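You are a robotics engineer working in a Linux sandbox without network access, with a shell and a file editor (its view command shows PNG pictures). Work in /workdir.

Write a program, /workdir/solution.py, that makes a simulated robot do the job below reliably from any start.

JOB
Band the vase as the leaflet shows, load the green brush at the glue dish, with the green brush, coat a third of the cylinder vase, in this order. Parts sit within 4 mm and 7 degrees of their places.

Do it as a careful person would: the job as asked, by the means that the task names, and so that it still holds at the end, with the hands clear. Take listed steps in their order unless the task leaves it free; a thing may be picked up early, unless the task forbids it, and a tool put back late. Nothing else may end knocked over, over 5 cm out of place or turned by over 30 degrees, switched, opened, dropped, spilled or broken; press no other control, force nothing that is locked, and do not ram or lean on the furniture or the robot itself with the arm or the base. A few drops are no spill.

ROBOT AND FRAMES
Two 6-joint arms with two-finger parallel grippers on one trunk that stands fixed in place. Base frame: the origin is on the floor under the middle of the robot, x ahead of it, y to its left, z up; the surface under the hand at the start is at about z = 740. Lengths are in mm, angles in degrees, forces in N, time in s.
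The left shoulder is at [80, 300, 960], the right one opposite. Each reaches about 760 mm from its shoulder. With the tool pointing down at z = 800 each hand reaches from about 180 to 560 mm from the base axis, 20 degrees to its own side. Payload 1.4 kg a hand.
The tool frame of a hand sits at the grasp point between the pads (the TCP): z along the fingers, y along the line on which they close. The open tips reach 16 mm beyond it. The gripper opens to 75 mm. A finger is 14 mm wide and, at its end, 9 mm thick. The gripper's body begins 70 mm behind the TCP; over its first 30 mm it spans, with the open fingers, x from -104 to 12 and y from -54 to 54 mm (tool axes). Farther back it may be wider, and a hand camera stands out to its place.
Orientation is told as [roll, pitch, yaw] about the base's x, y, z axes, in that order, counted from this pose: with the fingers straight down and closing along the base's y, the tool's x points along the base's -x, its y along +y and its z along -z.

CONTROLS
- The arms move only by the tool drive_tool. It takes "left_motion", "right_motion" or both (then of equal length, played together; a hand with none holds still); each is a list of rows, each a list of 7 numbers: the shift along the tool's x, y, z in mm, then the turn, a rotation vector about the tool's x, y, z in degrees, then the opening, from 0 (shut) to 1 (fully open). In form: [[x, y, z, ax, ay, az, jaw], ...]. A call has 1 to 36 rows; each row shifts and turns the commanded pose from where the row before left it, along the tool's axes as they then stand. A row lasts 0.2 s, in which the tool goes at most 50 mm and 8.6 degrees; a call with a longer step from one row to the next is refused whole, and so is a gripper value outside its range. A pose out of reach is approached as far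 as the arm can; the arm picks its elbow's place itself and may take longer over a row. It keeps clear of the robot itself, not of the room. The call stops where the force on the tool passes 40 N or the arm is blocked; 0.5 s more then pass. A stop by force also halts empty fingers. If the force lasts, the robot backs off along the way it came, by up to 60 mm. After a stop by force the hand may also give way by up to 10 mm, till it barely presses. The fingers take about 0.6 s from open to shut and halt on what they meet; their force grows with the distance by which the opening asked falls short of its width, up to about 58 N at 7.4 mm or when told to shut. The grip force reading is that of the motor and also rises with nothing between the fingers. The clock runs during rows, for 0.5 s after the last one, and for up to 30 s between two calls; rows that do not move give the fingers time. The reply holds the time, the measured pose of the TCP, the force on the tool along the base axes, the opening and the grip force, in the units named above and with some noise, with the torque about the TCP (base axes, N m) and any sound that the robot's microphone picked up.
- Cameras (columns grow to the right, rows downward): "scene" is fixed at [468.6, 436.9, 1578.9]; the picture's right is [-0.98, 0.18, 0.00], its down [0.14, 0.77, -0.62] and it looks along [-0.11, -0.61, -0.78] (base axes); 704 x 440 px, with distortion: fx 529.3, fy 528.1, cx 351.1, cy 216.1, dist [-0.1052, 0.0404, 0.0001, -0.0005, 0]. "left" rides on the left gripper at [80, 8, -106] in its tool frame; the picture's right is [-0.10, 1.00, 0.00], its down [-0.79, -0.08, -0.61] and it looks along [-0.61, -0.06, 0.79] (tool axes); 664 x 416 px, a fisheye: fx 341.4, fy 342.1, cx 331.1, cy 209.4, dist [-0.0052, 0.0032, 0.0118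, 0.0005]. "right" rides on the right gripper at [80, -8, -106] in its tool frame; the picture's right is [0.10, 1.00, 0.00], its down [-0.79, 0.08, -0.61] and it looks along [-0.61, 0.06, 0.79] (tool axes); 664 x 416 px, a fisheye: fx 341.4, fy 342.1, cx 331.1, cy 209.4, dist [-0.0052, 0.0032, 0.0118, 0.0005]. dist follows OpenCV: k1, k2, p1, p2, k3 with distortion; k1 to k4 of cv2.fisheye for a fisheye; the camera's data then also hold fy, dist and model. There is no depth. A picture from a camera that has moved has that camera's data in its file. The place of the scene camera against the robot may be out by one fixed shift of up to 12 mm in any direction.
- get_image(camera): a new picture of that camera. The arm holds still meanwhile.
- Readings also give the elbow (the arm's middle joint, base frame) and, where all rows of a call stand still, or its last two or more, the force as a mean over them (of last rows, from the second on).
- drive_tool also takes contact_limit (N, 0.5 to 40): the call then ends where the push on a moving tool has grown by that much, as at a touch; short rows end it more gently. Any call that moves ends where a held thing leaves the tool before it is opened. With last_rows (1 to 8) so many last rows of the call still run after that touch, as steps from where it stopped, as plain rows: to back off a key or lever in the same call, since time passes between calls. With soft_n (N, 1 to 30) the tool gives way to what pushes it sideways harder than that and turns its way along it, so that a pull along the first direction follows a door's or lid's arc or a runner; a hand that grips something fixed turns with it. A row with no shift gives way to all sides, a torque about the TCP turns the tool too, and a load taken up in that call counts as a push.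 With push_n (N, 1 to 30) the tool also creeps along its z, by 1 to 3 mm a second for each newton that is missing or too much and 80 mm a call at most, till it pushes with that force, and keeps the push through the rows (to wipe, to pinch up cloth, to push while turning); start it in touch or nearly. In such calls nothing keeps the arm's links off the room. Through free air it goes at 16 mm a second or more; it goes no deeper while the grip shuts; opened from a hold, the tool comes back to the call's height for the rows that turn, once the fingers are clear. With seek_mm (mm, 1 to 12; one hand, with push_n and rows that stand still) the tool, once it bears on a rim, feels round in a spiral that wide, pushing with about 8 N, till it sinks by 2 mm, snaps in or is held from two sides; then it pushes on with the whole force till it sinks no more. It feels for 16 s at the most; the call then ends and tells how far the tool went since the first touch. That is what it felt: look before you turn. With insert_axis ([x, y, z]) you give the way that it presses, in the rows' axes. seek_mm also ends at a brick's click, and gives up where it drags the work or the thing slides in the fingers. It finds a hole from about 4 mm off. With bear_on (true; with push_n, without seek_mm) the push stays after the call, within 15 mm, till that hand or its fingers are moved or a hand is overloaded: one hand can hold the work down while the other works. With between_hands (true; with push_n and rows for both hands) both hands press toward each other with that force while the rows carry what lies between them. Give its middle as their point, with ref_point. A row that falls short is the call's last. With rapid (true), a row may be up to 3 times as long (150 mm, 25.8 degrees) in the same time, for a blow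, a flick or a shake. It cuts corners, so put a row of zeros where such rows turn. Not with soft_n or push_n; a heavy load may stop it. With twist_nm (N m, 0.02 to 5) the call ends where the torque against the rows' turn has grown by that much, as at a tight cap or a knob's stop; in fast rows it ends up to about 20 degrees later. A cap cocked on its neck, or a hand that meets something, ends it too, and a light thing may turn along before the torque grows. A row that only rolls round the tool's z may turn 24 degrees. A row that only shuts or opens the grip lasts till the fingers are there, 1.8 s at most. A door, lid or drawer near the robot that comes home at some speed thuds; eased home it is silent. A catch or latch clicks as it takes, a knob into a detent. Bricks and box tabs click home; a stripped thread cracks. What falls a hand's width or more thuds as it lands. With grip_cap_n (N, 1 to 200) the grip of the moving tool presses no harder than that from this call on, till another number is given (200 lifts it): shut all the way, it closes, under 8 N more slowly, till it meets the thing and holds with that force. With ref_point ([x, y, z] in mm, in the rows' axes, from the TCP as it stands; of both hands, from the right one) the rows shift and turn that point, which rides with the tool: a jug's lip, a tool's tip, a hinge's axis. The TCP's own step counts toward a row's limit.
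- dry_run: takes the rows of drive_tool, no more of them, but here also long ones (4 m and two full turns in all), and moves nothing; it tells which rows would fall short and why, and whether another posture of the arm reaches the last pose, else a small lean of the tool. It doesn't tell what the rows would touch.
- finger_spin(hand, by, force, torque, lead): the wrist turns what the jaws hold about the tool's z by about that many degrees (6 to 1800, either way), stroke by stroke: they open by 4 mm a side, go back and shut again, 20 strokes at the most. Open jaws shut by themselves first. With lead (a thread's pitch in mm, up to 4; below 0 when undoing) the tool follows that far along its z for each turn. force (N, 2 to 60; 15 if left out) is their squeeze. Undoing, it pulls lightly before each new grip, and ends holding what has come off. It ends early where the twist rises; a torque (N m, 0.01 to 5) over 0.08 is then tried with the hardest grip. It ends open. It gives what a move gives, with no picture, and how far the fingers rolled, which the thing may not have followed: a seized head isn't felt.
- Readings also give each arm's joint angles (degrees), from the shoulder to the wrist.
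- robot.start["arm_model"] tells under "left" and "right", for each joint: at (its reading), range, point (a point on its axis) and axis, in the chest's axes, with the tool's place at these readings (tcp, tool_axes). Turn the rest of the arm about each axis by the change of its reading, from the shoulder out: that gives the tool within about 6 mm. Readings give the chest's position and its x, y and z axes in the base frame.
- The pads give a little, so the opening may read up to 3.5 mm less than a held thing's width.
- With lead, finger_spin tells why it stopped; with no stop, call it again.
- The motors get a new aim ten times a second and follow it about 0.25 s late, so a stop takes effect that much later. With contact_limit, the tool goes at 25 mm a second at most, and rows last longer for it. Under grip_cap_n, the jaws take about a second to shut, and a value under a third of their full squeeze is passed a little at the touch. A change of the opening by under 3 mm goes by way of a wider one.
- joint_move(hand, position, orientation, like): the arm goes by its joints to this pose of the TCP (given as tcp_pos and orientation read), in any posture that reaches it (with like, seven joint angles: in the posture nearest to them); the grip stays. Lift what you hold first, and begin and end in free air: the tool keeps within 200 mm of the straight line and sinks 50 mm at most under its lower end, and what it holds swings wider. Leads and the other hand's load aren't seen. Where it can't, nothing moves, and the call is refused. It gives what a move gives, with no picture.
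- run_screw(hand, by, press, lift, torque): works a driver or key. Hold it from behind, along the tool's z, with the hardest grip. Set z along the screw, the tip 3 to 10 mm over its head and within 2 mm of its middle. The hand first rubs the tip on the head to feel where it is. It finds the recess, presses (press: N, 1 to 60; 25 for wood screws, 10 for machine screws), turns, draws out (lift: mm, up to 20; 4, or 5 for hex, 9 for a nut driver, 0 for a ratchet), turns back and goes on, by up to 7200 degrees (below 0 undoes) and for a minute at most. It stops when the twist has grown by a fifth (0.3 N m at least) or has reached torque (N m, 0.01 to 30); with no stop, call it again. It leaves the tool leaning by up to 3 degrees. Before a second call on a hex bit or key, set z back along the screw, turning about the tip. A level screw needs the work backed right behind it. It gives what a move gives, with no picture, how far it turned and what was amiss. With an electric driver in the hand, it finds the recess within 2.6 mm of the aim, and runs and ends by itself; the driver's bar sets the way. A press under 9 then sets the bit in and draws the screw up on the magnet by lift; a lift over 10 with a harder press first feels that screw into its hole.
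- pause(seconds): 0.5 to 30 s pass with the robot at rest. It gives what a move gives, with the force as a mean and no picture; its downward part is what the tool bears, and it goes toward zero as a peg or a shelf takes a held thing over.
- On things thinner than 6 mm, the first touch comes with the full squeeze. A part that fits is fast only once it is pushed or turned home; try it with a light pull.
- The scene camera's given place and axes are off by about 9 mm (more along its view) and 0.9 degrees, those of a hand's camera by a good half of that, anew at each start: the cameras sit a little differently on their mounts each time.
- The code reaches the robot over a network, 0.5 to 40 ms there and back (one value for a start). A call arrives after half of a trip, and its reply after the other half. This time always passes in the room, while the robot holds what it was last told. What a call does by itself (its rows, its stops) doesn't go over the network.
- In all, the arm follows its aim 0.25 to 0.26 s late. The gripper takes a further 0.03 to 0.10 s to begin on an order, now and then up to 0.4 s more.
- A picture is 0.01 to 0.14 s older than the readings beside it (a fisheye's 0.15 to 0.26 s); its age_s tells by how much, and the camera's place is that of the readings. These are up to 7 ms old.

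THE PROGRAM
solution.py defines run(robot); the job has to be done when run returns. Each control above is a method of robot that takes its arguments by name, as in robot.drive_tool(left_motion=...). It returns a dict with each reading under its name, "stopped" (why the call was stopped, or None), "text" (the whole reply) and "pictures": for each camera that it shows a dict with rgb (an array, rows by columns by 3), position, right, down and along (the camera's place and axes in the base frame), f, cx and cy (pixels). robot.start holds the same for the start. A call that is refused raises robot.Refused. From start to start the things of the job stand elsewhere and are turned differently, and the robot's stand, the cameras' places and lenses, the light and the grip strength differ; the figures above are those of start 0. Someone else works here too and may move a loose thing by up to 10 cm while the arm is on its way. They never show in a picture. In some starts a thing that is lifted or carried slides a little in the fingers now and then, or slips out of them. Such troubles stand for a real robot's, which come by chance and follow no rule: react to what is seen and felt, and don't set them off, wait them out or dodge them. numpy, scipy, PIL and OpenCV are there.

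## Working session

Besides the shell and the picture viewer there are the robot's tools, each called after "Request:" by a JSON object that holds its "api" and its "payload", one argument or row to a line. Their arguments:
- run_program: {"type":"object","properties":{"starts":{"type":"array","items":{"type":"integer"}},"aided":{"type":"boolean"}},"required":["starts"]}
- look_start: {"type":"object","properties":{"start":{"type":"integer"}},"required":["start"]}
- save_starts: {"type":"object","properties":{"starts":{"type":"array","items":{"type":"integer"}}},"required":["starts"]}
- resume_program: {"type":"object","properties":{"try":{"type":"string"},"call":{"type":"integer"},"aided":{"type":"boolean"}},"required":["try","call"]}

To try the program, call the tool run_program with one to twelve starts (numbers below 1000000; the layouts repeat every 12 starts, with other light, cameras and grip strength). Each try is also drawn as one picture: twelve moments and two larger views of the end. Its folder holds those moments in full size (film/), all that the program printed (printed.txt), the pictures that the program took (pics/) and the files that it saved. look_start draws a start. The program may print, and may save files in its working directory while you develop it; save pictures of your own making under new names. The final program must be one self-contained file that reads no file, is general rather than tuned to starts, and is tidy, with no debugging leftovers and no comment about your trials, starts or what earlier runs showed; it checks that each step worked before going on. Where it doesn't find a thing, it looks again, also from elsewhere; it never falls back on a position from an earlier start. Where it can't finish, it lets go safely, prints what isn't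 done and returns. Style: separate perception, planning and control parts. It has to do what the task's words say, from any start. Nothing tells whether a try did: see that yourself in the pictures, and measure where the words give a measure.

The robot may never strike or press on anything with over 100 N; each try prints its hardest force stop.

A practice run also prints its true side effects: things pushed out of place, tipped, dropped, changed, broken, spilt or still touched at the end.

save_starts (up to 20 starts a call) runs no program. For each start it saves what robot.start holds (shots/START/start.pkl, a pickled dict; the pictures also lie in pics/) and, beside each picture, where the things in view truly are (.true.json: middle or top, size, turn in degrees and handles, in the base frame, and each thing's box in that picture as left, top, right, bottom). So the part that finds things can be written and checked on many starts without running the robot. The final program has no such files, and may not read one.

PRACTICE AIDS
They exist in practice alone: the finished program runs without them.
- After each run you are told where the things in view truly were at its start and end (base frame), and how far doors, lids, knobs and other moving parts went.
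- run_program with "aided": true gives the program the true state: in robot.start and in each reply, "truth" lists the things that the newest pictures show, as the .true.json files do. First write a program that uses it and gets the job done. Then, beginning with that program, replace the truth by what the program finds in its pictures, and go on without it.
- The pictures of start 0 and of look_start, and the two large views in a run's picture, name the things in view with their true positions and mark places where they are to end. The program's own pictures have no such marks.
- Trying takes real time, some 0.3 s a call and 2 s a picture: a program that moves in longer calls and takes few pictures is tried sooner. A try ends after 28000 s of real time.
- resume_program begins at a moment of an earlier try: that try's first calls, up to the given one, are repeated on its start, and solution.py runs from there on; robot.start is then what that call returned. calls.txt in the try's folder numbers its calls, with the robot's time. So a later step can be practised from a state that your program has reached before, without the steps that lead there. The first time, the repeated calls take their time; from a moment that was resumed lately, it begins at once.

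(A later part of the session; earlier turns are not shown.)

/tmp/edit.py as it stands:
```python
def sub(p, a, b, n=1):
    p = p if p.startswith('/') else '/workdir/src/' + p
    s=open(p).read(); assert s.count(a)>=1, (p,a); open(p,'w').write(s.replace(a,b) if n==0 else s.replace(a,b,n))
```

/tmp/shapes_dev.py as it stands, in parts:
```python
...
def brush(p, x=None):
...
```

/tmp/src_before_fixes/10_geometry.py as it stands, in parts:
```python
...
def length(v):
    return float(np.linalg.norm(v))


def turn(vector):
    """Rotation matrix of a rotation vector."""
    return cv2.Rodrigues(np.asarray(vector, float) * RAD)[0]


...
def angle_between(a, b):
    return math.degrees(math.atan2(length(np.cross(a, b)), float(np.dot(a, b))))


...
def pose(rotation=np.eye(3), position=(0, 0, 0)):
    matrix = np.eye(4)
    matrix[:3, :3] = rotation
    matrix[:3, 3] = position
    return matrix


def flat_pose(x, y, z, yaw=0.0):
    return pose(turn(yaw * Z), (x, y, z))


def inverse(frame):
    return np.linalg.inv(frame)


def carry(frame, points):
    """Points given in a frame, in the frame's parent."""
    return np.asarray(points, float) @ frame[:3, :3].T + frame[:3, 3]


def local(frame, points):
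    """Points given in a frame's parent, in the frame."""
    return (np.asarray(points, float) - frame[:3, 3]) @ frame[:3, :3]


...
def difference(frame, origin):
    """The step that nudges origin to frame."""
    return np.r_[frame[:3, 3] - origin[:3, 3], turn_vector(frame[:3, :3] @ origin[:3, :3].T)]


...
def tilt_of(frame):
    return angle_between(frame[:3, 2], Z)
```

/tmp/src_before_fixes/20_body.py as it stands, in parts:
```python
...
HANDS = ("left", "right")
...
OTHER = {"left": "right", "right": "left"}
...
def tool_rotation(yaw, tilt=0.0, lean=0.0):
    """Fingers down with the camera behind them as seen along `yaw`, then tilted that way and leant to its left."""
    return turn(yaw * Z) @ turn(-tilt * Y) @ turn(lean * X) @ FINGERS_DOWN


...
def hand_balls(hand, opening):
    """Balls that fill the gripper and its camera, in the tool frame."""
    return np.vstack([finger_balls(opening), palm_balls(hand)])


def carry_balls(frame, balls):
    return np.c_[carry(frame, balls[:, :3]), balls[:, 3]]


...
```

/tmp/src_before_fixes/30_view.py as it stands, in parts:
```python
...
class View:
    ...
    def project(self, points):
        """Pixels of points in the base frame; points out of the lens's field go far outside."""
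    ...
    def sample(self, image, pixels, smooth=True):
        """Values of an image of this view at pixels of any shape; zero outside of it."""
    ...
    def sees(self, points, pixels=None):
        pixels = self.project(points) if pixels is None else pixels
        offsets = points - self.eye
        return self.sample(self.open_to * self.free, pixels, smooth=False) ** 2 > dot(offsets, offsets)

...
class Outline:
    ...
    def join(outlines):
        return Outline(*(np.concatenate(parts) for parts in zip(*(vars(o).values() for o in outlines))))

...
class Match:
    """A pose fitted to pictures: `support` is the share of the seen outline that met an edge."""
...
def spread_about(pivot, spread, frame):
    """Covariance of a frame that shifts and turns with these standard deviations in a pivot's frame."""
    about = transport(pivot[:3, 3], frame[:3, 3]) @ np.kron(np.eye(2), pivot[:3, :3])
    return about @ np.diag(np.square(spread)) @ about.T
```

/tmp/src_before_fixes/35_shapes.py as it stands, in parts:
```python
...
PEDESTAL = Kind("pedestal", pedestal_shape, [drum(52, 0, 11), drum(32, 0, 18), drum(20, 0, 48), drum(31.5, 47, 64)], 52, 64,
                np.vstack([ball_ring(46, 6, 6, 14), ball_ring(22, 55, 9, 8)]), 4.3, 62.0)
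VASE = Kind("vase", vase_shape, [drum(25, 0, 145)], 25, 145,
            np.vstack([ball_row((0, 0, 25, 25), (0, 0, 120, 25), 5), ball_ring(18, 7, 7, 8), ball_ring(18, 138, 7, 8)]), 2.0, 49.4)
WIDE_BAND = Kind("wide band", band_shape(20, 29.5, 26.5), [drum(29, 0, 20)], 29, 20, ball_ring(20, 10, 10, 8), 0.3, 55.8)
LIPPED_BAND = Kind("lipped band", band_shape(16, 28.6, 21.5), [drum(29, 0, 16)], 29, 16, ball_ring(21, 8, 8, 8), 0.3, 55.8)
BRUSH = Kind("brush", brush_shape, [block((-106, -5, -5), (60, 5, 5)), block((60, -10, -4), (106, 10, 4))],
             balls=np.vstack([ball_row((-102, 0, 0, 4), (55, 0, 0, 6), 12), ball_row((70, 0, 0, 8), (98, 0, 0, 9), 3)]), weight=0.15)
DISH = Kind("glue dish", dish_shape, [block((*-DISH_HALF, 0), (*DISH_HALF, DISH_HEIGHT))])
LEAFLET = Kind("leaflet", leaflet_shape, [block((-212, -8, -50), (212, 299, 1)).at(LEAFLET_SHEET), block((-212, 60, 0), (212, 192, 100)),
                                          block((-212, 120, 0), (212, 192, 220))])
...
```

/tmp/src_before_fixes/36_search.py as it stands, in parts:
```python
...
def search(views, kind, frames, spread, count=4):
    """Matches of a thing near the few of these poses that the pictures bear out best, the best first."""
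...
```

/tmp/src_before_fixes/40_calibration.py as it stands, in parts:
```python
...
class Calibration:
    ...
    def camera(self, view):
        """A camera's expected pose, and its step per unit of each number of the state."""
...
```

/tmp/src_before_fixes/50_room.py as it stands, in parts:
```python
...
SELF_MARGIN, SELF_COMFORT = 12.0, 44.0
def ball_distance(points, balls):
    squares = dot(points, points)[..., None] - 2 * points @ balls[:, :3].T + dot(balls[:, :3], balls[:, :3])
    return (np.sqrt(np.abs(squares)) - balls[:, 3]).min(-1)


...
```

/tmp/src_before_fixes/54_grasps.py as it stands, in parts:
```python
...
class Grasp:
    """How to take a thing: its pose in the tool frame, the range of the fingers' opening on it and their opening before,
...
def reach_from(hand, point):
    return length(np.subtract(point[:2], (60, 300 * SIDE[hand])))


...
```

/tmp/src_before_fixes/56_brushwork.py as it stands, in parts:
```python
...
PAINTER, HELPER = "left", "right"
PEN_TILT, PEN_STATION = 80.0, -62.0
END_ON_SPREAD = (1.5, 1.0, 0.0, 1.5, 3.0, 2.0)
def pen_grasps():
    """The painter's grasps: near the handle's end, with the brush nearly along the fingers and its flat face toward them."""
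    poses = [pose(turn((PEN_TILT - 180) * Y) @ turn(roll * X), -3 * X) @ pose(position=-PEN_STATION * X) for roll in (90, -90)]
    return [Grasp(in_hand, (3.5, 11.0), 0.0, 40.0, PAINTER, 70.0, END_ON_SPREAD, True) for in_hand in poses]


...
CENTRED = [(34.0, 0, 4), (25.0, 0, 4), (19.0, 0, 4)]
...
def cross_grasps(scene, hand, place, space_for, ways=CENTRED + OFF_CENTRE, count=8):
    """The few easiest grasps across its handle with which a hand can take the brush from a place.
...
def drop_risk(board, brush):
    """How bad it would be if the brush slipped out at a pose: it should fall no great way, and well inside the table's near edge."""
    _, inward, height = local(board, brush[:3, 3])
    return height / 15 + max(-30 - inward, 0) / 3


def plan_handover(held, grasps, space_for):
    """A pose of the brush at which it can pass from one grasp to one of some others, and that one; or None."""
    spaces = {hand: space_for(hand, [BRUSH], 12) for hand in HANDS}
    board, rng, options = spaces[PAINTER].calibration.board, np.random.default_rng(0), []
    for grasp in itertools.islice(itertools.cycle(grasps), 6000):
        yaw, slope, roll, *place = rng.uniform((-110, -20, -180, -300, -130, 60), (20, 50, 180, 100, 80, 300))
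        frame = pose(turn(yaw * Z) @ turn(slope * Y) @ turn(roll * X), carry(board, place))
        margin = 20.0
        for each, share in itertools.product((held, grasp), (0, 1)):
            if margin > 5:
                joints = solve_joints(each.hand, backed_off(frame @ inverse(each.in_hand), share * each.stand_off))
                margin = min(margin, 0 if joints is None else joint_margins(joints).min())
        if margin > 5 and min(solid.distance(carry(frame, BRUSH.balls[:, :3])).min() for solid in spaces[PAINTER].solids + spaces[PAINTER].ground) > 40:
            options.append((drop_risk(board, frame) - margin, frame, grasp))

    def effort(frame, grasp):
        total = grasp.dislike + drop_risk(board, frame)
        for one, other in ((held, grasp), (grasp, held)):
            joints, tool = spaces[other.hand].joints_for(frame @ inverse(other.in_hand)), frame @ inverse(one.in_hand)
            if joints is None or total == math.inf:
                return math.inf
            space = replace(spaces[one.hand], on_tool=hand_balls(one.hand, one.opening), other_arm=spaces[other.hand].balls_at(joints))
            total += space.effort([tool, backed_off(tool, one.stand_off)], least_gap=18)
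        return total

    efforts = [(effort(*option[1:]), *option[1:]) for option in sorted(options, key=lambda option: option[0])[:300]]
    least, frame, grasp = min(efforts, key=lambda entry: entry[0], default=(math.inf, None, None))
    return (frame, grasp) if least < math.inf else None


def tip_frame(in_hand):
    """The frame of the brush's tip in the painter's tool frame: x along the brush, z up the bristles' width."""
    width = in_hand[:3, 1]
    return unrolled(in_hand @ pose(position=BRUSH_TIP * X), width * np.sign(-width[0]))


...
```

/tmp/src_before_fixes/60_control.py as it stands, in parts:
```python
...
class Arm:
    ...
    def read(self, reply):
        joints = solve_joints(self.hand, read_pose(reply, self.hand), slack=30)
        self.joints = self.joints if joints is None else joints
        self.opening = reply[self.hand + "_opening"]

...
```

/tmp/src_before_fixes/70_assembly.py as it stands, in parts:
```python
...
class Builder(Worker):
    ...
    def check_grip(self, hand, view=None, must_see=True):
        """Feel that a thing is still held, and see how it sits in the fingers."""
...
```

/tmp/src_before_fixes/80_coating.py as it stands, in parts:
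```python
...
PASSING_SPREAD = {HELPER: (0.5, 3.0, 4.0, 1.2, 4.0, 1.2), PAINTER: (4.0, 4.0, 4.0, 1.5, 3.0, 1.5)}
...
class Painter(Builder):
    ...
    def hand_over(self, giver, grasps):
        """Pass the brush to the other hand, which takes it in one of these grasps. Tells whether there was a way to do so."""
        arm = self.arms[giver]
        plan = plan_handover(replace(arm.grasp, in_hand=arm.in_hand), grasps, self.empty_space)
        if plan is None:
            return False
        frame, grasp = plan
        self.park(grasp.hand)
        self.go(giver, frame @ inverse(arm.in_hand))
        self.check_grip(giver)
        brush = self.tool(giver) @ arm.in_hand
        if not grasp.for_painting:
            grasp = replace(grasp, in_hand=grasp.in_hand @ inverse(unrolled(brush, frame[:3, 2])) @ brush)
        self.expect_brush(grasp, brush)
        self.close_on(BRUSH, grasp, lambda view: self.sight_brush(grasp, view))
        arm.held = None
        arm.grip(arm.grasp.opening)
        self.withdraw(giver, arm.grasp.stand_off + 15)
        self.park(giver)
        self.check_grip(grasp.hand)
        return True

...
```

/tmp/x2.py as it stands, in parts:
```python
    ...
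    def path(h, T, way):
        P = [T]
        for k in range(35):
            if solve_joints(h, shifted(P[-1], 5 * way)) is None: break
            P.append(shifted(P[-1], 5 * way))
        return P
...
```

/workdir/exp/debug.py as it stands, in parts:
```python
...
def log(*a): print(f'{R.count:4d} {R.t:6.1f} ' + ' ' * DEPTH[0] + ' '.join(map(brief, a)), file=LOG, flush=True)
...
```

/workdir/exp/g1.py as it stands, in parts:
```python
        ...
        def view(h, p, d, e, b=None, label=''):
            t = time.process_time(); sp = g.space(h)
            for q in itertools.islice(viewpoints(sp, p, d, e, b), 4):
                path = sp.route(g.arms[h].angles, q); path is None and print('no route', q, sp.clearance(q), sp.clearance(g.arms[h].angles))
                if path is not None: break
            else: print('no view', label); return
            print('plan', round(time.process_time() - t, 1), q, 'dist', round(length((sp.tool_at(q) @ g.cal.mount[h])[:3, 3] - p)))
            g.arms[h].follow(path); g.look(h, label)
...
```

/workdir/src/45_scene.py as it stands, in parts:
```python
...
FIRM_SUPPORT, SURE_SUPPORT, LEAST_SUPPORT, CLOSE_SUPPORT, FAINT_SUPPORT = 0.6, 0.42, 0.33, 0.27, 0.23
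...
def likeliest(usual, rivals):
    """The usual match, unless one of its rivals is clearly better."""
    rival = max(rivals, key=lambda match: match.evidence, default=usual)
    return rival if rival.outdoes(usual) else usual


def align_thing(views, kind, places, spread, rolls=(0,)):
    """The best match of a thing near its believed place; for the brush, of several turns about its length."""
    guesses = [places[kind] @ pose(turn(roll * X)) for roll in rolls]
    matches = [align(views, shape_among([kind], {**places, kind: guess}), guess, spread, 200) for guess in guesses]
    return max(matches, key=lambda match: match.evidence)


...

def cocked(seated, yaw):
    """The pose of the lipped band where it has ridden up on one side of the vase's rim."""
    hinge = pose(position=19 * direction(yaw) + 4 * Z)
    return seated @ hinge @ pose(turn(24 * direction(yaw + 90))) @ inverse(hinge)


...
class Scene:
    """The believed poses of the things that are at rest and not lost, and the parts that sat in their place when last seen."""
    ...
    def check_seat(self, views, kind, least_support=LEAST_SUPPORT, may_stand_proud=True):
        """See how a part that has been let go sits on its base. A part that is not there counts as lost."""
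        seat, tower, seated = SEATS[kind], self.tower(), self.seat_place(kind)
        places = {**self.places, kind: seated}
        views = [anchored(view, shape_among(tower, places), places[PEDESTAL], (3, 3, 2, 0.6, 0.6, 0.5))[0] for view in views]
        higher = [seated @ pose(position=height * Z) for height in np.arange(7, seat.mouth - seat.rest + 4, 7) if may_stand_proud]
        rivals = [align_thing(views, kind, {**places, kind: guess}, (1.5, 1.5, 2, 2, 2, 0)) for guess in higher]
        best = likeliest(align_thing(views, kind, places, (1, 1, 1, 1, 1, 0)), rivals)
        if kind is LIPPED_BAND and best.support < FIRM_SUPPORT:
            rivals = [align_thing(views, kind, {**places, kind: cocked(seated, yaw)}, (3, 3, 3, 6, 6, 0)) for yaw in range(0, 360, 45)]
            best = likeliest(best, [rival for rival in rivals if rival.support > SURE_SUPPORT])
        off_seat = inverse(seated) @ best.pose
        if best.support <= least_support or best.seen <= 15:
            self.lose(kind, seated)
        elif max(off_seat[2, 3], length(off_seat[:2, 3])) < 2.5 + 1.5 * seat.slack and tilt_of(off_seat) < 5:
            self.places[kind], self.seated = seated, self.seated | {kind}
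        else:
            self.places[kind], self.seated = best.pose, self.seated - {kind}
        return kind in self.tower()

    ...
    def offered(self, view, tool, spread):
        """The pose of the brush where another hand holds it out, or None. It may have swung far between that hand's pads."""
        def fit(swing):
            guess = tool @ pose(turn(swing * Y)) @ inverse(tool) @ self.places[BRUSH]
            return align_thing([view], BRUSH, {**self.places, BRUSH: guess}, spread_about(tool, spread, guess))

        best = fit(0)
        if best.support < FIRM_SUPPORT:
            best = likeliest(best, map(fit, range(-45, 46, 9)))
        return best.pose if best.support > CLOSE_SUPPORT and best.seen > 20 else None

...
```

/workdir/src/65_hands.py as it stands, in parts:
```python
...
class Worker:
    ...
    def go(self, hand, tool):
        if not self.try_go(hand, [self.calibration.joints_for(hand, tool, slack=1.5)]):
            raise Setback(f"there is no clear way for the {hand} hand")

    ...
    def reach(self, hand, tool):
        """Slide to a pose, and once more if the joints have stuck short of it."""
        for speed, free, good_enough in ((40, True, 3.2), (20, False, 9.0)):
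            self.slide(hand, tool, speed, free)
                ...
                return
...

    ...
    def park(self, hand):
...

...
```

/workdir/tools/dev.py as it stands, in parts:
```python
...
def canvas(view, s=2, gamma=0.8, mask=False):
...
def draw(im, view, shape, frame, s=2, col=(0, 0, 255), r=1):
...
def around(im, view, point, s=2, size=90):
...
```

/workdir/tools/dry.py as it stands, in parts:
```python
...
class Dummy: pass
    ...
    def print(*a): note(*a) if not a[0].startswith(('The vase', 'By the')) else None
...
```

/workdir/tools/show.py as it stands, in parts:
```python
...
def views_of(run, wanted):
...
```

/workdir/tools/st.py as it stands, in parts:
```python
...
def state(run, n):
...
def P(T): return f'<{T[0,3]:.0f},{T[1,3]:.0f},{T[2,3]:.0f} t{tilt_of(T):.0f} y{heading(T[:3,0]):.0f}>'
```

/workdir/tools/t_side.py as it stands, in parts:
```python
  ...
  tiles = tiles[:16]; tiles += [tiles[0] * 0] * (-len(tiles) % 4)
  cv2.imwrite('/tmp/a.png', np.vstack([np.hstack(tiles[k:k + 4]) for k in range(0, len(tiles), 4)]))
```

```bash
cd /workdir && cat > /tmp/e2.py <<'EOF'
exec(open('/workdir/tools/edit.py').read())
sub('45_scene.py', '''[rival for rival in rivals if rival.support > SURE_SUPPORT])''', '''[rival for rival in rivals if rival.support > SURE_SUPPORT and tilt_of(rival.pose) > 16])''')
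sub('45_scene.py', '''        def fit(swing):
            guess = tool @ pose(turn(swing * Y)) @ inverse(tool) @ self.places[BRUSH]
            return align_thing([view], BRUSH, {**self.places, BRUSH: guess}, spread_about(tool, spread, guess))

        best = fit(0)
        if best.support < FIRM_SUPPORT:
            best = likeliest(best, map(fit, range(-45, 46, 9)))
''', '''        def fit(swing, aside):
            guess = tool @ pose(turn(swing * Y), aside * Y) @ inverse(tool) @ self.places[BRUSH]
            match = align_thing([view], BRUSH, {**self.places, BRUSH: guess}, spread_about(tool, spread, guess))
            return match if has_green_handle(view, match.pose) else Match(guess)

        best = fit(0, 0)
        if best.support < FIRM_SUPPORT:
            best = likeliest(best, itertools.starmap(fit, itertools.product(range(-45, 46, 9), (-4, 0, 4))))
''')
sub('45_scene.py', '''def cocked(seated, yaw):''', '''def has_green_handle(view, brush):
    """Whether a pose of the brush is on its handle, and not on a finger that has much the same outline."""
    axis = carry(brush, np.outer(range(-100, 36, 8), X))
    red, green, _ = view.sample(view.rgb, view.project(axis[view.sees(axis)])).T + 0.01
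    return np.sum(green > 1.13 * red) > 0.2 * len(red)


def cocked(seated, yaw):''')
EOF
python /tmp/e2.py && cat > /tmp/t7b.py <<'EOF'
exec(open('/workdir/tools/st.py').read())
import re
new=Scene.offered
def old(self, view, tool, spread):
    def fit(swing):
        guess = tool @ pose(turn(swing * Y)) @ inverse(tool) @ self.places[BRUSH]
        return align_thing([view], BRUSH, {**self.places, BRUSH: guess}, spread_about(tool, spread, guess))
    best = fit(0)
    if best.support < FIRM_SUPPORT:
        best = likeliest(best, map(fit, range(-45, 46, 9)))
    return best.pose if best.support > CLOSE_SUPPORT and best.seen > 20 else None
tot=0
for folder in sorted(sum((glob.glob(f'/workdir/runs/{r}*') for r in sys.argv[1:]),[])):
    ns=[int(m.group(1)) for m in re.finditer(r'offered V(\d+) ',open(folder+'/log.txt').read())]
    if not ns: continue
    for v,n in zip(views_of(os.path.basename(folder),ns),ns):
        S=Scene(); S.places=dict(v.places); S.places[BRUSH]=v.shot['places']['brush']; giver=OTHER[v.cam]
        t=time.process_time(); a=new(S,v,v.shot['tools'][giver],PASSING_SPREAD[giver]); t=time.process_time()-t
        b=old(S,v,v.shot['tools'][giver],PASSING_SPREAD[giver]); tot+=1
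        if a is None or b is None: print(folder[-8:],n,a is None,b is None,flush=True); continue
        d=difference(a,b); T=v.shot['tools'][giver]
        if length(d[:3])>1.0 or length(d[3:])>2: print(folder[-8:],n,v.cam,np.round(d[:3]@T[:3,:3],1),np.round(d[3:]@T[:3,:3],1),'from belief',np.round(difference(a,S.places[BRUSH])[:3]@T[:3,:3],1),np.round(difference(a,S.places[BRUSH])[3:]@T[:3,:3],1),round(t,1),flush=True)
print(tot)
EOF
(OMP_NUM_THREADS=1 python /tmp/t7b.py 040 > /tmp/o7a.txt 2>&1 &) ; OMP_NUM_THREADS=1 python /tmp/t7b.py 041 > /tmp/o7b.txt 2>&1; sleep 3; cat /tmp/o7a.txt /tmp/o7b.txt
```

```text
start104 66 left [0.2 3.1 1.4] [-1.   0.9 -1.4] from belief [ 0.3 -0.1  3.9] [-0.7 -0.9 -2.6] 2.2
74
start110 57 left [ 3.4 -0.8 -1.3] [ 0.3 19.6  3.2] from belief [ 1.1  0.2 -3.1] [0.1 6.8 0.6] 2.0
start110 58 True False
start110 128 left [-0.1 -1.2  0. ] [-0.5  0.5 -2.8] from belief [ 0.  -0.3  3.3] [-0.6 -0.6 -0.4] 1.9
start110 141 left [0.1 4.7 1.9] [ 0.6  0.9 -2.8] from belief [-0.2  4.5  9.4] [ -0.  -10.9  -1.7] 2.1
start111 57 left [0.2 3.2 0.5] [ 0.5  0.4 -1.2] from belief [0.1 3.2 1.3] [-0.1  0.6 -1.4] 2.3
start112 81 left [0.1 0.4 1.8] [-0.2 -0.9 -1.4] from belief [0.  1.5 3.6] [-0.2 -1.4 -1.5] 1.8
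start116 92 left [-0.9 -3.2 12.3] [ -0.5 -10.9  -0.3] from belief [-0.2 -4.7  7. ] [-0.  -2.5  0.5] 1.8
start116 93 left [-0.6 -3.1  4.8] [  0.1 -16.5   3. ] from belief [-0.6 -3.8  2.9] [ -0.1 -16.2   0.2] 1.8
start117 124 left [ 0.2 -2.4  0.6] [-0.7 -0.6 -0.7] from belief [-0.1 -3.  -0.1] [ 0.1 -0.3  0.2] 1.8
101
```

```bash
cd /workdir && cat > /tmp/t10.py <<'EOF'
exec(open('/workdir/tools/st.py').read())
tiles=[]
for run,ns in (('041_start110',[57,58]),('041_start116',[92,93]),('041_start110',[141,142]),('041_start111',[57,58])):
    b=None
    for v,n in zip(views_of(run,ns),ns):
        S=Scene(); S.places=dict(v.places); S.places[BRUSH]=v.shot['places']['brush'] if b is None else b; giver=OTHER[v.cam]
        b=S.offered(v,v.shot['tools'][giver],PASSING_SPREAD[giver])
        im=canvas(v,2)
        if b is not None: draw(im,v,brush_shape,b,2,(0,0,255),0.7)
        im=around(im,v,carry(S.places[BRUSH],-40*X),2,90).copy(); cv2.putText(im,f'{run[-3:]} V{n}',(4,16),0,0.55,(0,255,255),1); tiles.append(im)
cv2.imwrite('/tmp/a.png',np.vstack([np.hstack(tiles[:4]),np.hstack(tiles[4:])]))
EOF
OMP_NUM_THREADS=1 python /tmp/t10.py
```

```text
(no output)
```

View /tmp/a.png

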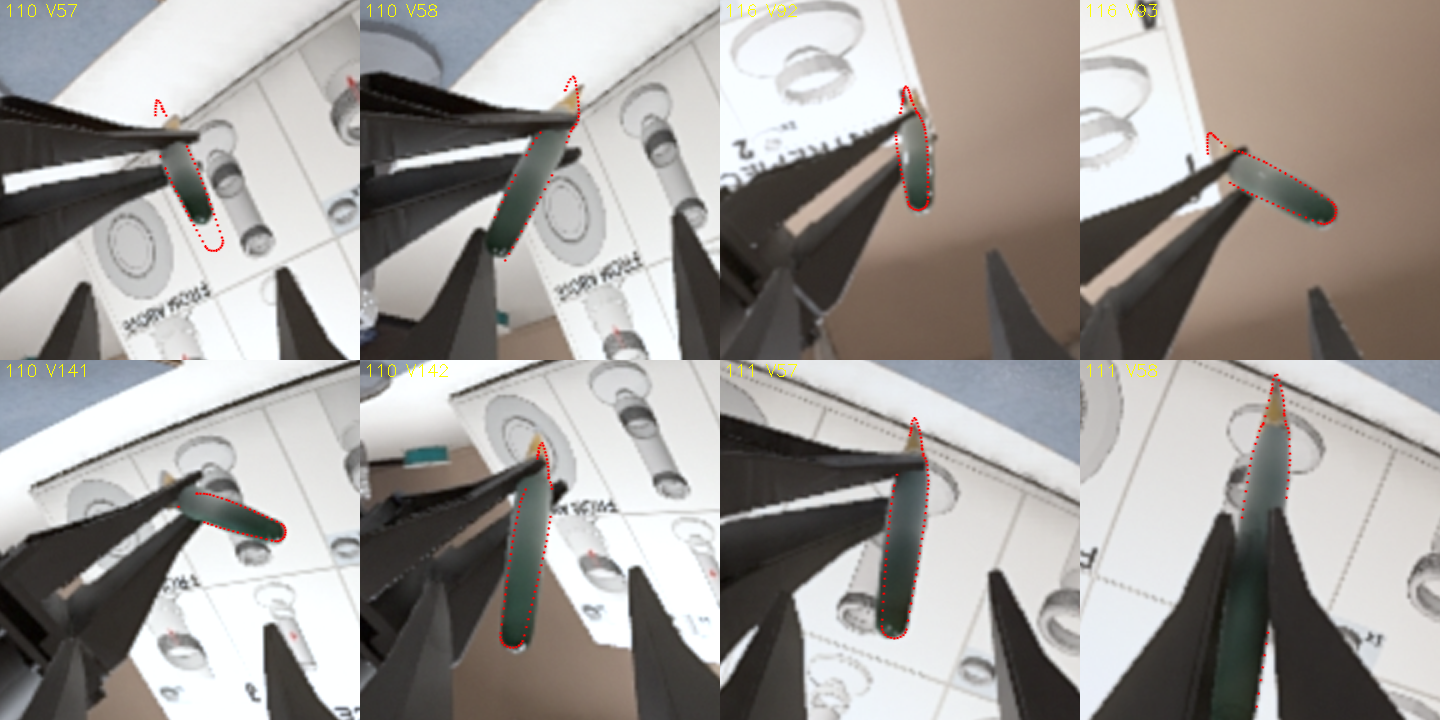

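```bash
cd /workdir && cat > /tmp/t11.py <<'EOF'
exec(open('/workdir/tools/st.py').read())
def pens(devs):
    poses=[(pose(turn((PEN_TILT - 180) * Y) @ turn((roll+d) * X), -3 * X) @ pose(position=-PEN_STATION * X), d) for roll in (90, -90) for d in devs]
    return [Grasp(h, (3.5, 11.0), abs(d)*0.6, 40.0, PAINTER, 70.0, END_ON_SPREAD, True) for h,d in poses]
def gap(one,other):
    a,b=carry_balls(inverse(one.in_hand),hand_balls(one.hand,one.opening)),carry_balls(inverse(other.in_hand),hand_balls(other.hand,12))
    return (ball_distance(a[:,:3],b)-a[:,3]).min()
for flip in (180,0):
 for tilt in (5,18,30,42):
  base=inverse(pose(tool_rotation(flip,tilt),(10,0,0))@pose(position=-8*Z))
  g=Grasp(base,(6,14),0,34.,HELPER)
  for roll in (-60,-40,-20,0,20,40,60):
    h=replace(g,in_hand=base@pose(turn(roll*X)))
    print(flip,tilt,roll,np.round([min(gap(h,p),gap(p,h)) for p in pens([-25,0,25])]))
for n in (143,166,219):
    job=state('041_start116',n); arm=job.arms['right']; h=replace(arm.grasp,in_hand=arm.in_hand)
    print(n,arm.held and arm.held.name,P(arm.in_hand),np.round([min(gap(h,p),gap(p,h)) for p in pens([-25,0,25])]))
EOF
OMP_NUM_THREADS=1 python /tmp/t11.py; grep -h "plan_handover" runs/04[01]*/log.txt | cut -c1-160 | head -70
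```

```text
180 5 -60 [26. 29. 31. 18. 13. 15.]
180 5 -40 [27. 26. 31. 25. 16. 14.]
180 5 -20 [26. 26. 27. 26. 24. 16.]
180 5 0 [24. 26. 27. 27. 26. 24.]
180 5 20 [16. 24. 26. 27. 26. 26.]
180 5 40 [14. 16. 25. 31. 26. 27.]
180 5 60 [15. 13. 18. 31. 29. 26.]
180 18 -60 [32. 32. 34. 32. 33. 35.]
180 18 -40 [33. 32. 33. 32. 32. 33.]
180 18 -20 [33. 33. 32. 34. 32. 32.]
180 18 0 [32. 34. 32. 32. 34. 32.]
180 18 20 [32. 32. 34. 32. 33. 33.]
180 18 40 [33. 32. 32. 33. 32. 33.]
180 18 60 [35. 33. 32. 34. 32. 32.]
180 30 -60 [35. 36. 38. 35. 36. 39.]
180 30 -40 [35. 35. 36. 35. 35. 37.]
180 30 -20 [35. 35. 35. 36. 35. 35.]
180 30 0 [35. 36. 35. 35. 36. 35.]
180 30 20 [35. 35. 36. 35. 35. 35.]
180 30 40 [37. 35. 35. 36. 35. 35.]
180 30 60 [39. 36. 35. 38. 36. 35.]
180 42 -60 [38. 40. 42. 39. 41. 44.]
180 42 -40 [39. 39. 40. 38. 39. 41.]
180 42 -20 [39. 39. 39. 40. 38. 39.]
180 42 0 [38. 39. 38. 38. 39. 38.]
180 42 20 [39. 38. 40. 39. 39. 39.]
180 42 40 [41. 39. 38. 40. 39. 39.]
180 42 60 [44. 41. 39. 42. 40. 38.]
0 5 -60 [47. 48. 50. 27.  6. 10.]
0 5 -40 [47. 47. 48. 44. 21.  6.]
0 5 -20 [47. 47. 47. 48. 40. 15.]
0 5 0 [43. 48. 47. 47. 48. 37.]
0 5 20 [24. 46. 48. 47. 47. 47.]
0 5 40 [ 7. 31. 47. 48. 47. 47.]
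0 5 60 [ 8.  9. 35. 50. 48. 47.]
0 18 -60 [ 39.  41.  43.   1. -27. -10.]
0 18 -40 [ 32.  40.  42.  17.  -3. -25.]
0 18 -20 [25. 35. 40. 25. 14. -9.]
0 18 0 [17. 26. 37. 32. 23. 11.]
0 18 20 [ 2. 21. 28. 40. 30. 22.]
0 18 40 [-22.   6.  22.  42.  40.  28.]
0 18 60 [-21. -15.  12.  42.  41.  37.]
0 30 -60 [ 23.  32.  24. -20. -24. -19.]
0 30 -40 [ 10.  26.  30.  -8. -21. -24.]
0 30 -20 [ -2.  13.  29.  -4. -11. -22.]
0 30 0 [ -8.   1.  16.   7.  -6. -14.]
0 30 20 [-18.  -7.   4.  20.   4.  -7.]
0 30 40 [-24. -14.  -6.  30.  17.   1.]
0 30 60 [-22. -22. -11.  25.  29.  13.]
0 42 -60 [  5.  11.  13. -20. -24. -23.]
0 42 -40 [ -3.   7.  12. -22. -21. -23.]
0 42 -20 [-14.  -0.   8. -22. -21. -21.]
0 42 0 [-22. -11.   3. -12. -23. -19.]
0 42 20 [-22. -21.  -8.  -2. -15. -24.]
0 42 40 [-19. -23. -19.   6.  -4. -18.]
0 42 60 [-24. -19. -24.  11.   5.  -7.]
143 None <5,0,17 t155 y-117> [ 7.  9. 10. 10.  7.  7.]
166 None <-10,-2,10 t138 y-180> [-21.   5.  20.  25.  21.  21.]
219 brush <5,-0,5 t136 y178> [-22. -14.  -4.  29.  19.   3.]
 124  284.2   plan_handover = None cpu3.1
 124  284.2   plan_handover = None cpu2.6
 124  284.2   plan_handover = None cpu3.9
 124  284.2   plan_handover = None cpu3.2
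 124  284.2   plan_handover = None cpu2.8
 124  284.2   plan_handover = None cpu3.3
 124  284.2   plan_handover = None cpu4.5
 124  284.2   plan_handover = None cpu2.8
 134  323.8   plan_handover = None cpu3.5
 145  347.2   plan_handover = (<442.6,-57.9,912.2 t65.8 y-92> Grasp(left tilt90 [-13.77   0.    61.06] off70 open40)) cpu3.9
 154  362.8   plan_handover = (<442.6,-57.9,912.2 t65.8 y-92> Grasp(left tilt90 [-13.77   0.    61.06] off70 open40)) cpu5.4
 158  376.5   plan_handover = (<442.6,-57.9,912.2 t65.8 y-92> Grasp(left tilt90 [-13.77   0.    61.06] off70 open40)) cpu4.9
 184  439.6   plan_handover = None cpu3.9
 184  439.6   plan_handover = None cpu5.0
 184  439.6   plan_handover = None cpu4.5
 184  439.6   plan_handover = None cpu5.5
 184  439.6   plan_handover = None cpu4.7
 184  439.6   plan_handover = None cpu3.9
 184  439.6   plan_handover = None cpu4.4
 184  439.6   plan_handover = None cpu4.3
 193  480.3   plan_handover = None cpu3.9
 204  503.6   plan_handover = (<502.1,56.7,833.7 t21.6 y-49> Grasp(left tilt90 [-13.77   0.    61.06] off70 open40)) cpu4.1
 213  519.9   plan_handover = (<475.3,5.5,869.9 t25.2 y-86> Grasp(left tilt90 [-13.77   0.    61.06] off70 open40)) cpu4.5
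 231  561.4   plan_handover = (<502.1,56.7,833.7 t21.6 y-49> Grasp(left tilt90 [-13.77   0.    61.06] off70 open40)) cpu5.3
 240  579.1   plan_handover = (<502.1,56.7,833.7 t21.6 y-49> Grasp(left tilt90 [-13.77   0.    61.06] off70 open40)) cpu5.0
 352  969.4     plan_handover = None
 352  969.4     plan_handover = None
 352  969.4     plan_handover = None
 352  969.4     plan_handover = None
 352  969.4     plan_handover = None
 352  969.4     plan_handover = None
 352  969.4     plan_handover = None
 143  306.2   plan_handover = (<320.8,-87.2,838.5 t15.5 y-85> Grasp(left tilt90 [-13.77   0.    61.06] off70 open40)) cpu4.4
 153  325.9   plan_handover = (<320.8,-87.2,838.5 t15.5 y-85> Grasp(left tilt90 [-13.77   0.    61.06] off70 open40)) cpu3.5
 401  902.5    plan_handover = (<591.3,51.3,939.9 t60.3 y-48> Grasp(right tilt8 [31.03  0.   13.11] off60 open34)) cpu9.3
 123  246.9   plan_handover = (<673.0,22.9,873.0 t54.4 y-70> Grasp(left tilt90 [-13.77   0.    61.06] off70 open40)) cpu3.5
 133  267.8   plan_handover = (<673.0,22.9,873.0 t54.4 y-70> Grasp(left tilt90 [-13.77   0.    61.06] off70 open40)) cpu3.9
 335  734.6    plan_handover = (<627.9,88.4,856.2 t51.5 y-51> Grasp(right tilt18 [1.9  0.   3.38] off60 open34)) cpu7.1
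 349  770.8   plan_handover = (<673.0,22.9,873.0 t54.4 y-70> Grasp(left tilt90 [-13.77   0.    61.06] off70 open40)) cpu4.6
 446  989.2    plan_handover = (<597.5,52.2,897.1 t55.1 y-63> Grasp(right tilt30 [1.73 0.   2.99] off60 open34)) cpu7.6
 107  219.7   plan_handover = (<622.0,71.7,816.9 t51.5 y-59> Grasp(left tilt90 [-13.77   0.    61.06] off70 open40)) cpu4.4
 118  243.2   plan_handover = (<622.0,71.7,816.9 t51.5 y-59> Grasp(left tilt90 [-13.77   0.    61.06] off70 open40)) cpu3.6
 356  778.0    plan_handover = (<583.1,40.5,843.3 t44.0 y-51> Grasp(right tilt18 [1.9  0.   3.38] off60 open34)) cpu7.3
 369  810.2   plan_handover = (<542.1,106.7,878.1 t58.5 y-54> Grasp(left tilt90 [-13.77   0.    61.06] off70 open40)) cpu3.8
 463 1016.6    plan_handover = (<541.7,57.7,897.1 t42.0 y-58> Grasp(right tilt18 [-19.26   0.    15.91] off60 open34)) cpu9.8
 135  278.1   plan_handover = None cpu3.0
 135  278.1   plan_handover = (<386.5,-153.0,908.9 t40.7 y-36> Grasp(left tilt90 [-13.77   0.    61.06] off70 open40)) cpu3.6
 146  303.7   plan_handover = (<386.5,-153.0,908.9 t40.7 y-36> Grasp(left tilt90 [-13.77   0.    61.06] off70 open40)) cpu4.4
 154  325.2   plan_handover = (<616.0,-29.3,922.8 t46.7 y-53> Grasp(left tilt90 [-13.77   0.    61.06] off70 open40)) cpu4.5
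 159  341.0   plan_handover = None cpu3.4
 170  366.3   plan_handover = (<590.8,93.5,932.6 t62.6 y-34> Grasp(left tilt90 [-13.77   0.    61.06] off70 open40)) cpu5.1
 179  383.1   plan_handover = (<653.4,24.0,963.6 t59.8 y-37> Grasp(left tilt90 [-13.77   0.    61.06] off70 open40)) cpu4.3
 192  412.5    plan_handover = (<637.3,61.8,889.1 t48.1 y-65> Grasp(right tilt18 [1.9  0.   3.38] off60 open34)) cpu5.8
 205  442.4   plan_handover = (<608.0,124.3,808.1 t17.5 y-63> Grasp(left tilt90 [-13.77   0.    61.06] off70 open40)) cpu3.3
 532 1181.3    plan_handover = None cpu5.2
 532 1181.3    plan_handover = (<590.8,93.5,932.6 t62.6 y-34> Grasp(right tilt5 [10.42 -0.    8.32] off60 open34)) cpu7.2
 104  213.4   plan_handover = (<614.9,57.8,964.3 t70.4 y-70> Grasp(left tilt90 [-13.77   0.    61.06] off70 open40)) cpu3.8
 113  228.8   plan_handover = (<614.9,57.8,964.3 t70.4 y-70> Grasp(left tilt90 [-13.77   0.    61.06] off70 open40)) cpu3.1
 517 1133.4    plan_handover = (<629.5,83.2,856.2 t51.5 y-51> Grasp(right tilt18 [1.9  0.   3.38] off60 open34)) cpu3.7
 126  247.2   plan_handover = (<622.6,132.6,889.1 t48.1 y-65> Grasp(left tilt90 [-13.77   0.    61.06] off70 open40)) cpu4.1
 136  276.2   plan_handover = (<622.6,132.6,889.1 t48.1 y-65> Grasp(left tilt90 [-13.77   0.    61.06] off70 open40)) cpu3.2
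 267  579.8    plan_handover = (<567.0,146.1,856.2 t51.5 y-51> Grasp(right tilt18 [1.9  0.   3.38] off60 open34)) cpu6.7
 280  614.0   plan_handover = (<622.6,132.5,889.1 t48.1 y-65> Grasp(left tilt90 [-13.77   0.    61.06] off70 open40)) cpu3.7
 498 1109.2    plan_handover = (<623.8,78.0,980.8 t63.2 y-77> Grasp(right tilt29 [-14.92  -0.    22.14] off60 open34)) cpu4.6
 152  313.2   plan_handover = None cpu5.1
 152  313.2   plan_handover = (<419.7,-53.9,925.0 t59.5 y-79> Grasp(left tilt90 [-13.77   0.    61.06] off70 open40)) cpu4.9
 162  341.4   plan_handover = (<419.7,-53.9,925.0 t59.5 y-79> Grasp(left tilt90 [-13.77   0.    61.06] off70 open40)) cpu5.8
 335  730.5    plan_handover = (<417.2,-88.6,830.1 t42.6 y-64> Grasp(right tilt8 [9.47 0.   8.47] off60 open34)) cpu6.8
 123  276.7   plan_handover = (<532.8,48.4,833.7 t21.6 y-49> Grasp(left tilt90 [-13.77   0.    61.06] off70 open40)) cpu4.5
 132  292.7   plan_handover = (<532.8,48.4,833.7 t21.6 y-49> Grasp(left tilt90 [-13.77   0.    61.06] off70 open40)) cpu3.4
```

```bash
cd /workdir && cat > /tmp/t12.py <<'EOF'
exec(open('/workdir/tools/st.py').read())
job=state('041_start116',301)
for a in job.arms.values(): a.shunned.clear()
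print({k.name:P(p) for k,p in job.scene.places.items()}, P(job.scene.calibration.board))
S=job.scene; b=S.places[BRUSH]
for k in (LEAFLET,DISH,PEDESTAL,VASE,WIDE_BAND,LIPPED_BAND): S.places.pop(k,None)
S.unexplored=lambda m: []
S.calibration.board=flat_pose(300,600,748)
for x in (600,640,680,720,760):
    row=[]
    for yaw in (0,45,90,135,180,225,270,315):
        pl=flat_pose(x,0,745.4,yaw); S.places[BRUSH]=pl
        row.append(''.join(h[0] if cross_grasps(S,h,pl,job.empty_space,CENTRED[:1],1) else '-' for h in HANDS))
    print(x,round(reach_from('left',(x,0))),row,flush=True)
EOF
OMP_NUM_THREADS=1 python /tmp/t12.py; for r in runs/040* runs/041*; do echo -n "$r "; grep -h "plan_handover = (" $r/log.txt | head -1 | cut -c30-80; done
```

```text
{'leaflet': '<600,-176,740 t0 y-134>', 'glue dish': '<773,119,740 t0 y79>', 'pedestal': '<488,-123,749 t1 y-30>', 'vase': '<488,-123,799 t1 y-30>', 'wide band': '<488,-123,813 t1 y-30>', 'lipped band': '<489,-125,931 t1 y-30>', 'brush': '<748,6,748 t22 y-6>'} <459,-84,748 t0 y-135>
runs/040_start100  (<442.6,-57.9,912.2 t65.8 y-92> Grasp(left tilt90 
runs/040_start101  (<320.8,-87.2,838.5 t15.5 y-85> Grasp(left tilt90 
runs/040_start102  (<673.0,22.9,873.0 t54.4 y-70> Grasp(left tilt90 [
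runs/040_start103  (<622.0,71.7,816.9 t51.5 y-59> Grasp(left tilt90 [
runs/040_start104  (<386.5,-153.0,908.9 t40.7 y-36> Grasp(left tilt90
runs/040_start105  (<614.9,57.8,964.3 t70.4 y-70> Grasp(left tilt90 [
runs/040_start106  (<622.6,132.6,889.1 t48.1 y-65> Grasp(left tilt90 
runs/040_start107  (<419.7,-53.9,925.0 t59.5 y-79> Grasp(left tilt90 
runs/040_start96  (<532.8,48.4,833.7 t21.6 y-49> Grasp(left tilt90 [
runs/040_start97  (<591.8,101.0,889.1 t48.1 y-65> Grasp(left tilt90 
runs/040_start98  (<523.1,172.9,939.7 t86.6 y-50> Grasp(left tilt90 
runs/040_start99  (<463.4,-86.3,895.1 t73.6 y-35> Grasp(left tilt90 
runs/041_start108  (<532.4,50.3,833.7 t21.6 y-49> Grasp(left tilt90 [
runs/041_start109  (<594.0,104.2,889.1 t48.1 y-65> Grasp(left tilt90 
runs/041_start110  (<518.9,176.4,939.7 t86.6 y-50> Grasp(left tilt90 
runs/041_start111  (<460.1,-86.5,895.1 t73.6 y-35> Grasp(left tilt90 
runs/041_start112  (<443.3,-60.0,912.2 t65.8 y-92> Grasp(left tilt90 
runs/041_start113  (<320.0,-87.5,838.5 t15.5 y-85> Grasp(left tilt90 
runs/041_start114  (<673.8,21.4,873.0 t54.4 y-70> Grasp(left tilt90 [
runs/041_start115  (<621.8,69.8,816.9 t51.5 y-59> Grasp(left tilt90 [
runs/041_start116  (<386.3,-149.8,908.9 t40.7 y-36> Grasp(left tilt90
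runs/041_start117  (<614.6,55.7,964.3 t70.4 y-70> Grasp(left tilt90 [
runs/041_start118  (<622.9,133.3,889.1 t48.1 y-65> Grasp(left tilt90 
runs/041_start119  (<391.1,-22.2,838.5 t15.5 y-85> Grasp(left tilt90 Traceback (most recent call last):
  File "/tmp/t12.py", line 8, in <module>
    S.calibration.board=flat_pose(300,600,748)
    ^^^^^^^^^^^^^^^^^^^
AttributeError: property 'board' of 'Calibration' object has no setter
```

```bash
cd /workdir && sed -i '/S.calibration.board=/d' /tmp/t12.py && sed -i 's/for x in (600,640,680,720,760)/for x in (640,670,700,730,760)/; s/pl=flat_pose(x,0,745.4,yaw)/pl=flat_pose(x,60,745.4,yaw)/; s/(x,0))),row/(x,60))),row/' /tmp/t12.py && OMP_NUM_THREADS=1 python /tmp/t12.py; cat > /tmp/t13.py <<'EOF'
exec(open('/workdir/tools/st.py').read())
for s in range(108,120):
    f=glob.glob(f'/workdir/runs/041_start{s}')[0]
    ns=sorted(int(x.split('_')[-1][:-4]) for x in glob.glob(f+'/state_*.pkl'))
    job=state(f'041_start{s}',ns[5]); print(s,P(job.scene.calibration.board))
EOF
python /tmp/t13.py
```

```text
{'leaflet': '<600,-176,740 t0 y-134>', 'glue dish': '<773,119,740 t0 y79>', 'pedestal': '<488,-123,749 t1 y-30>', 'vase': '<488,-123,799 t1 y-30>', 'wide band': '<488,-123,813 t1 y-30>', 'lipped band': '<489,-125,931 t1 y-30>', 'brush': '<748,6,748 t22 y-6>'} <459,-84,748 t0 y-135>
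640 628 ['l-', '-r', '--', '--', 'l-', '-r', '--', '--']
670 656 ['l-', '--', '--', 'l-', 'l-', '--', '--', 'l-']
700 684 ['l-', '--', '--', '--', 'l-', '--', '--', 'l-']
730 712 ['--', '--', '--', '--', '--', '--', '--', '--']
760 740 ['--', '--', '--', '--', '--', '--', '--', '--']
108 <389,-160,748 t0 y-130>
109 <418,-47,748 t0 y-134>
110 <479,-98,748 t0 y-89>
111 <413,-127,748 t0 y-136>
112 <383,-163,748 t0 y-135>
113 <375,-86,748 t0 y-135>
114 <491,-62,748 t0 y-141>
115 <451,-20,748 t0 y-135>
116 <459,-84,748 t0 y-135>
117 <497,-73,748 t0 y-139>
118 <444,-15,748 t0 y-135>
119 <446,-21,748 t0 y-136>
```

```bash
cd /workdir && cat > /tmp/e3.py <<'EOF'
exec(open('/workdir/tools/edit.py').read())
sub('56_brushwork.py', '''    """The painter's grasps: near the handle's end, with the brush nearly along the fingers and its flat face toward them."""
    poses = [pose(turn((PEN_TILT - 180) * Y) @ turn(roll * X), -3 * X) @ pose(position=-PEN_STATION * X) for roll in (90, -90)]
    return [Grasp(in_hand, (3.5, 11.0), 0.0, 40.0, PAINTER, 70.0, END_ON_SPREAD, True) for in_hand in poses]
''', '''    """The painter's grasps: near the handle's end, with the brush nearly along the fingers and its flat face about toward them."""
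    grasps = []
    for roll, askew in itertools.product((90, -90), (0, -25, 25)):
        in_hand = pose(turn((PEN_TILT - 180) * Y) @ turn((roll + askew) * X), -3 * X) @ pose(position=-PEN_STATION * X)
        grasps.append(Grasp(in_hand, (3.5, 11.0), 0.6 * abs(askew), 40.0, PAINTER, 70.0, END_ON_SPREAD, True))
    return grasps
''')
sub('56_brushwork.py', '''    """How bad it would be if the brush slipped out at a pose: it should fall no great way, and well inside the table's near edge."""
    _, inward, height = local(board, brush[:3, 3])
    return height / 15 + max(-30 - inward, 0) / 3


def plan_handover(held, grasps, space_for):
    """A pose of the brush at which it can pass from one grasp to one of some others, and that one; or None."""
    spaces = {hand: space_for(hand, [BRUSH], 12) for hand in HANDS}
    board, rng, options = spaces[PAINTER].calibration.board, np.random.default_rng(0), []
    for grasp in itertools.islice(itertools.cycle(grasps), 6000):
''', '''    """How bad it would be if the brush slipped out at a pose: it should fall no great way, well inside the table's near edge and within reach."""
    _, inward, height = local(board, brush[:3, 3])
    return height / 15 + max(-30 - inward, 0) / 3 + max(min(reach_from(hand, brush[:3, 3]) for hand in HANDS) - 520, 0) / 3


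def gap_between(held, grasp):
    """The gap between two hands that have the same thing in these grasps."""
    first, second = (carry_balls(inverse(each.in_hand), hand_balls(each.hand, 12)) for each in (held, grasp))
    return (ball_distance(first[:, :3], second) - first[:, 3]).min()


def plan_handover(held, grasps, space_for):
    """A pose of the brush at which it can pass from one grasp to one of some others, and that one; or None."""
    spaces = {hand: space_for(hand, [BRUSH], 12) for hand in HANDS}
    board, rng, options = spaces[PAINTER].calibration.board, np.random.default_rng(0), []
    grasps = [grasp for grasp in grasps if gap_between(held, grasp) > SELF_MARGIN]
    grasps.sort(key=lambda grasp: grasp.dislike + 2 * max(SELF_COMFORT - gap_between(held, grasp), 0))
    for grasp in itertools.islice(itertools.cycle(grasps[:3]), 9000):
''')
sub('56_brushwork.py', '''options.append((drop_risk(board, frame) - margin, frame, grasp))''', '''options.append((grasp.dislike + drop_risk(board, frame) - margin, frame, grasp))''')
sub('80_coating.py', '''        frame, grasp = plan
        self.park(grasp.hand)
        self.go(giver, frame @ inverse(arm.in_hand))
        self.check_grip(giver)
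''', '''        (frame, grasp), planned = plan, arm.in_hand
        self.park(grasp.hand)
        self.go(giver, frame @ inverse(planned))
        self.check_grip(giver)
        if grasp.for_painting and angle_between(planned[:3, 0], arm.in_hand[:3, 0]) > 8:
            arm.in_hand = planned
''')
sub('80_coating.py', '''        """Pass the brush to the other hand, which takes it in one of these grasps. Tells whether there was a way to do so."""''',
'''        """Pass the brush to the other hand, which takes it in one of these grasps. Tells whether there was a way to do so.

        Whether a brush that is held crosswise has swung is left to the taker's camera."""''')
EOF
python /tmp/e3.py && tools/mk.sh "MOST_SETBACKS=16" "MOST_VAIN_SEARCHES=2" && cat > /tmp/t14.py <<'EOF'
exec(open('/workdir/tools/st.py').read())
import re
src=open('/workdir/src/56_brushwork.py').read()
f=src[src.index('def plan_handover'):src.index('def tip_frame')].replace("return (frame, grasp) if least < math.inf else None","return (frame, grasp, least, len(options), sum(e[0]<math.inf for e in efforts))")
exec(f)
for s in map(int,sys.argv[1:]):
    name=f'041_start{s}'; f=f'/workdir/runs/{name}'
    log=open(f+'/log.txt').read()
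    m=re.search(r'^ *(\d+) .*plan_handover = \((<[^>]*>)',log,re.M); n=int(m.group(1))
    ns=sorted(int(x.split('_')[-1][:-4]) for x in glob.glob(f+'/state_*.pkl'))
    job=state(name,max(k for k in ns if k<=n))
    for a in job.arms.values(): a.shunned.clear()
    t=time.process_time()
    gs=cross_grasps(job.scene,HELPER,job.scene.places[BRUSH],job.empty_space)
    for g in gs[:3]:
        fr,gr,e,no,nf=plan_handover(g,pen_grasps(),job.empty_space)
        print(s,'was',m.group(2),'| helper tilt',round(tilt_of(g.in_hand)),'now',None if e==math.inf else (P(fr),gr.dislike,round(min(reach_from(h,fr[:3,3]) for h in HANDS)),np.round(local(job.scene.calibration.board,fr[:3,3])),round(drop_risk(job.scene.calibration.board,fr)),round(e)),no,nf,round(time.process_time()-t,1),flush=True)
        if e<math.inf: break
EOF
(OMP_NUM_THREADS=1 python /tmp/t14.py 108 109 110 111 112 113 > /tmp/oa.txt 2>&1 &) ; OMP_NUM_THREADS=1 python /tmp/t14.py 114 115 116 117 118 119 > /tmp/ob.txt 2>&1; sleep 4; cat /tmp/oa.txt /tmp/ob.txt
```

```text
108 was <532.4,50.3,833.7 t21.6 y-49> | helper tilt 162 now ('<500,28,915 t73 y-67>', 0.0, 517, array([-215.,  -36.,  167.]), 13, 77) 109 84 5.4
109 was <594.0,104.2,889.1 t48.1 y-65> | helper tilt 161 now ('<380,-33,889 t40 y-94>', 0.0, 417, array([ 16., -36., 141.]), 11, 74) 96 58 4.8
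110 was <518.9,176.4,939.7 t86.6 y-50> | helper tilt 174 now ('<465,91,887 t63 y-62>', 0.0, 456, array([-189.,  -12.,  139.]), 9, 82) 127 100 6.9
111 was <460.1,-86.5,895.1 t73.6 y-35> | helper tilt 172 now ('<362,-130,933 t44 y-97>', 0.0, 347, array([ 38., -33., 185.]), 13, 78) 322 172 10.6
112 was <443.3,-60.0,912.2 t65.8 y-92> | helper tilt 131 now ('<479,-40,897 t55 y-63>', 0.0, 493, array([-155.,  -20.,  149.]), 10, 81) 138 107 6.3
113 was <320.0,-87.5,838.5 t15.5 y-85> | helper tilt 172 now ('<319,-123,921 t28 y-96>', 0.0, 314, array([ 66., -13., 173.]), 12, 25) 218 96 9.8
114 was <673.8,21.4,873.0 t54.4 y-70> | helper tilt 161 now ('<510,-90,1018 t64 y-86>', 0.0, 496, array([  3.,  33., 270.]), 18, 83) 76 44 4.7
115 was <621.8,69.8,816.9 t51.5 y-59> | helper tilt 162 now ('<567,135,877 t43 y-59>', 0.0, 533, array([-191.,  -29.,  129.]), 13, 53) 228 137 9.0
116 was <386.3,-149.8,908.9 t40.7 y-36> | helper tilt 156 now ('<475,-166,1024 t47 y-47>', 15.0, 436, array([ 47.,  68., 276.]), 18, 59) 270 134 9.9
117 was <614.6,55.7,964.3 t70.4 y-70> | helper tilt 161 now ('<419,-74,893 t53 y-81>', 0.0, 425, array([ 59., -51., 145.]), 17, 82) 72 38 3.8
118 was <622.9,133.3,889.1 t48.1 y-65> | helper tilt 173 now ('<450,-121,986 t72 y-36>', 0.0, 429, array([ 71.,  79., 238.]), 16, 25) 202 102 9.9
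119 was <391.1,-22.2,838.5 t15.5 y-85> | helper tilt 162 now ('<396,-58,929 t41 y-77>', 0.0, 414, array([ 61.,  -9., 181.]), 12, 51) 86 40 6.9
```

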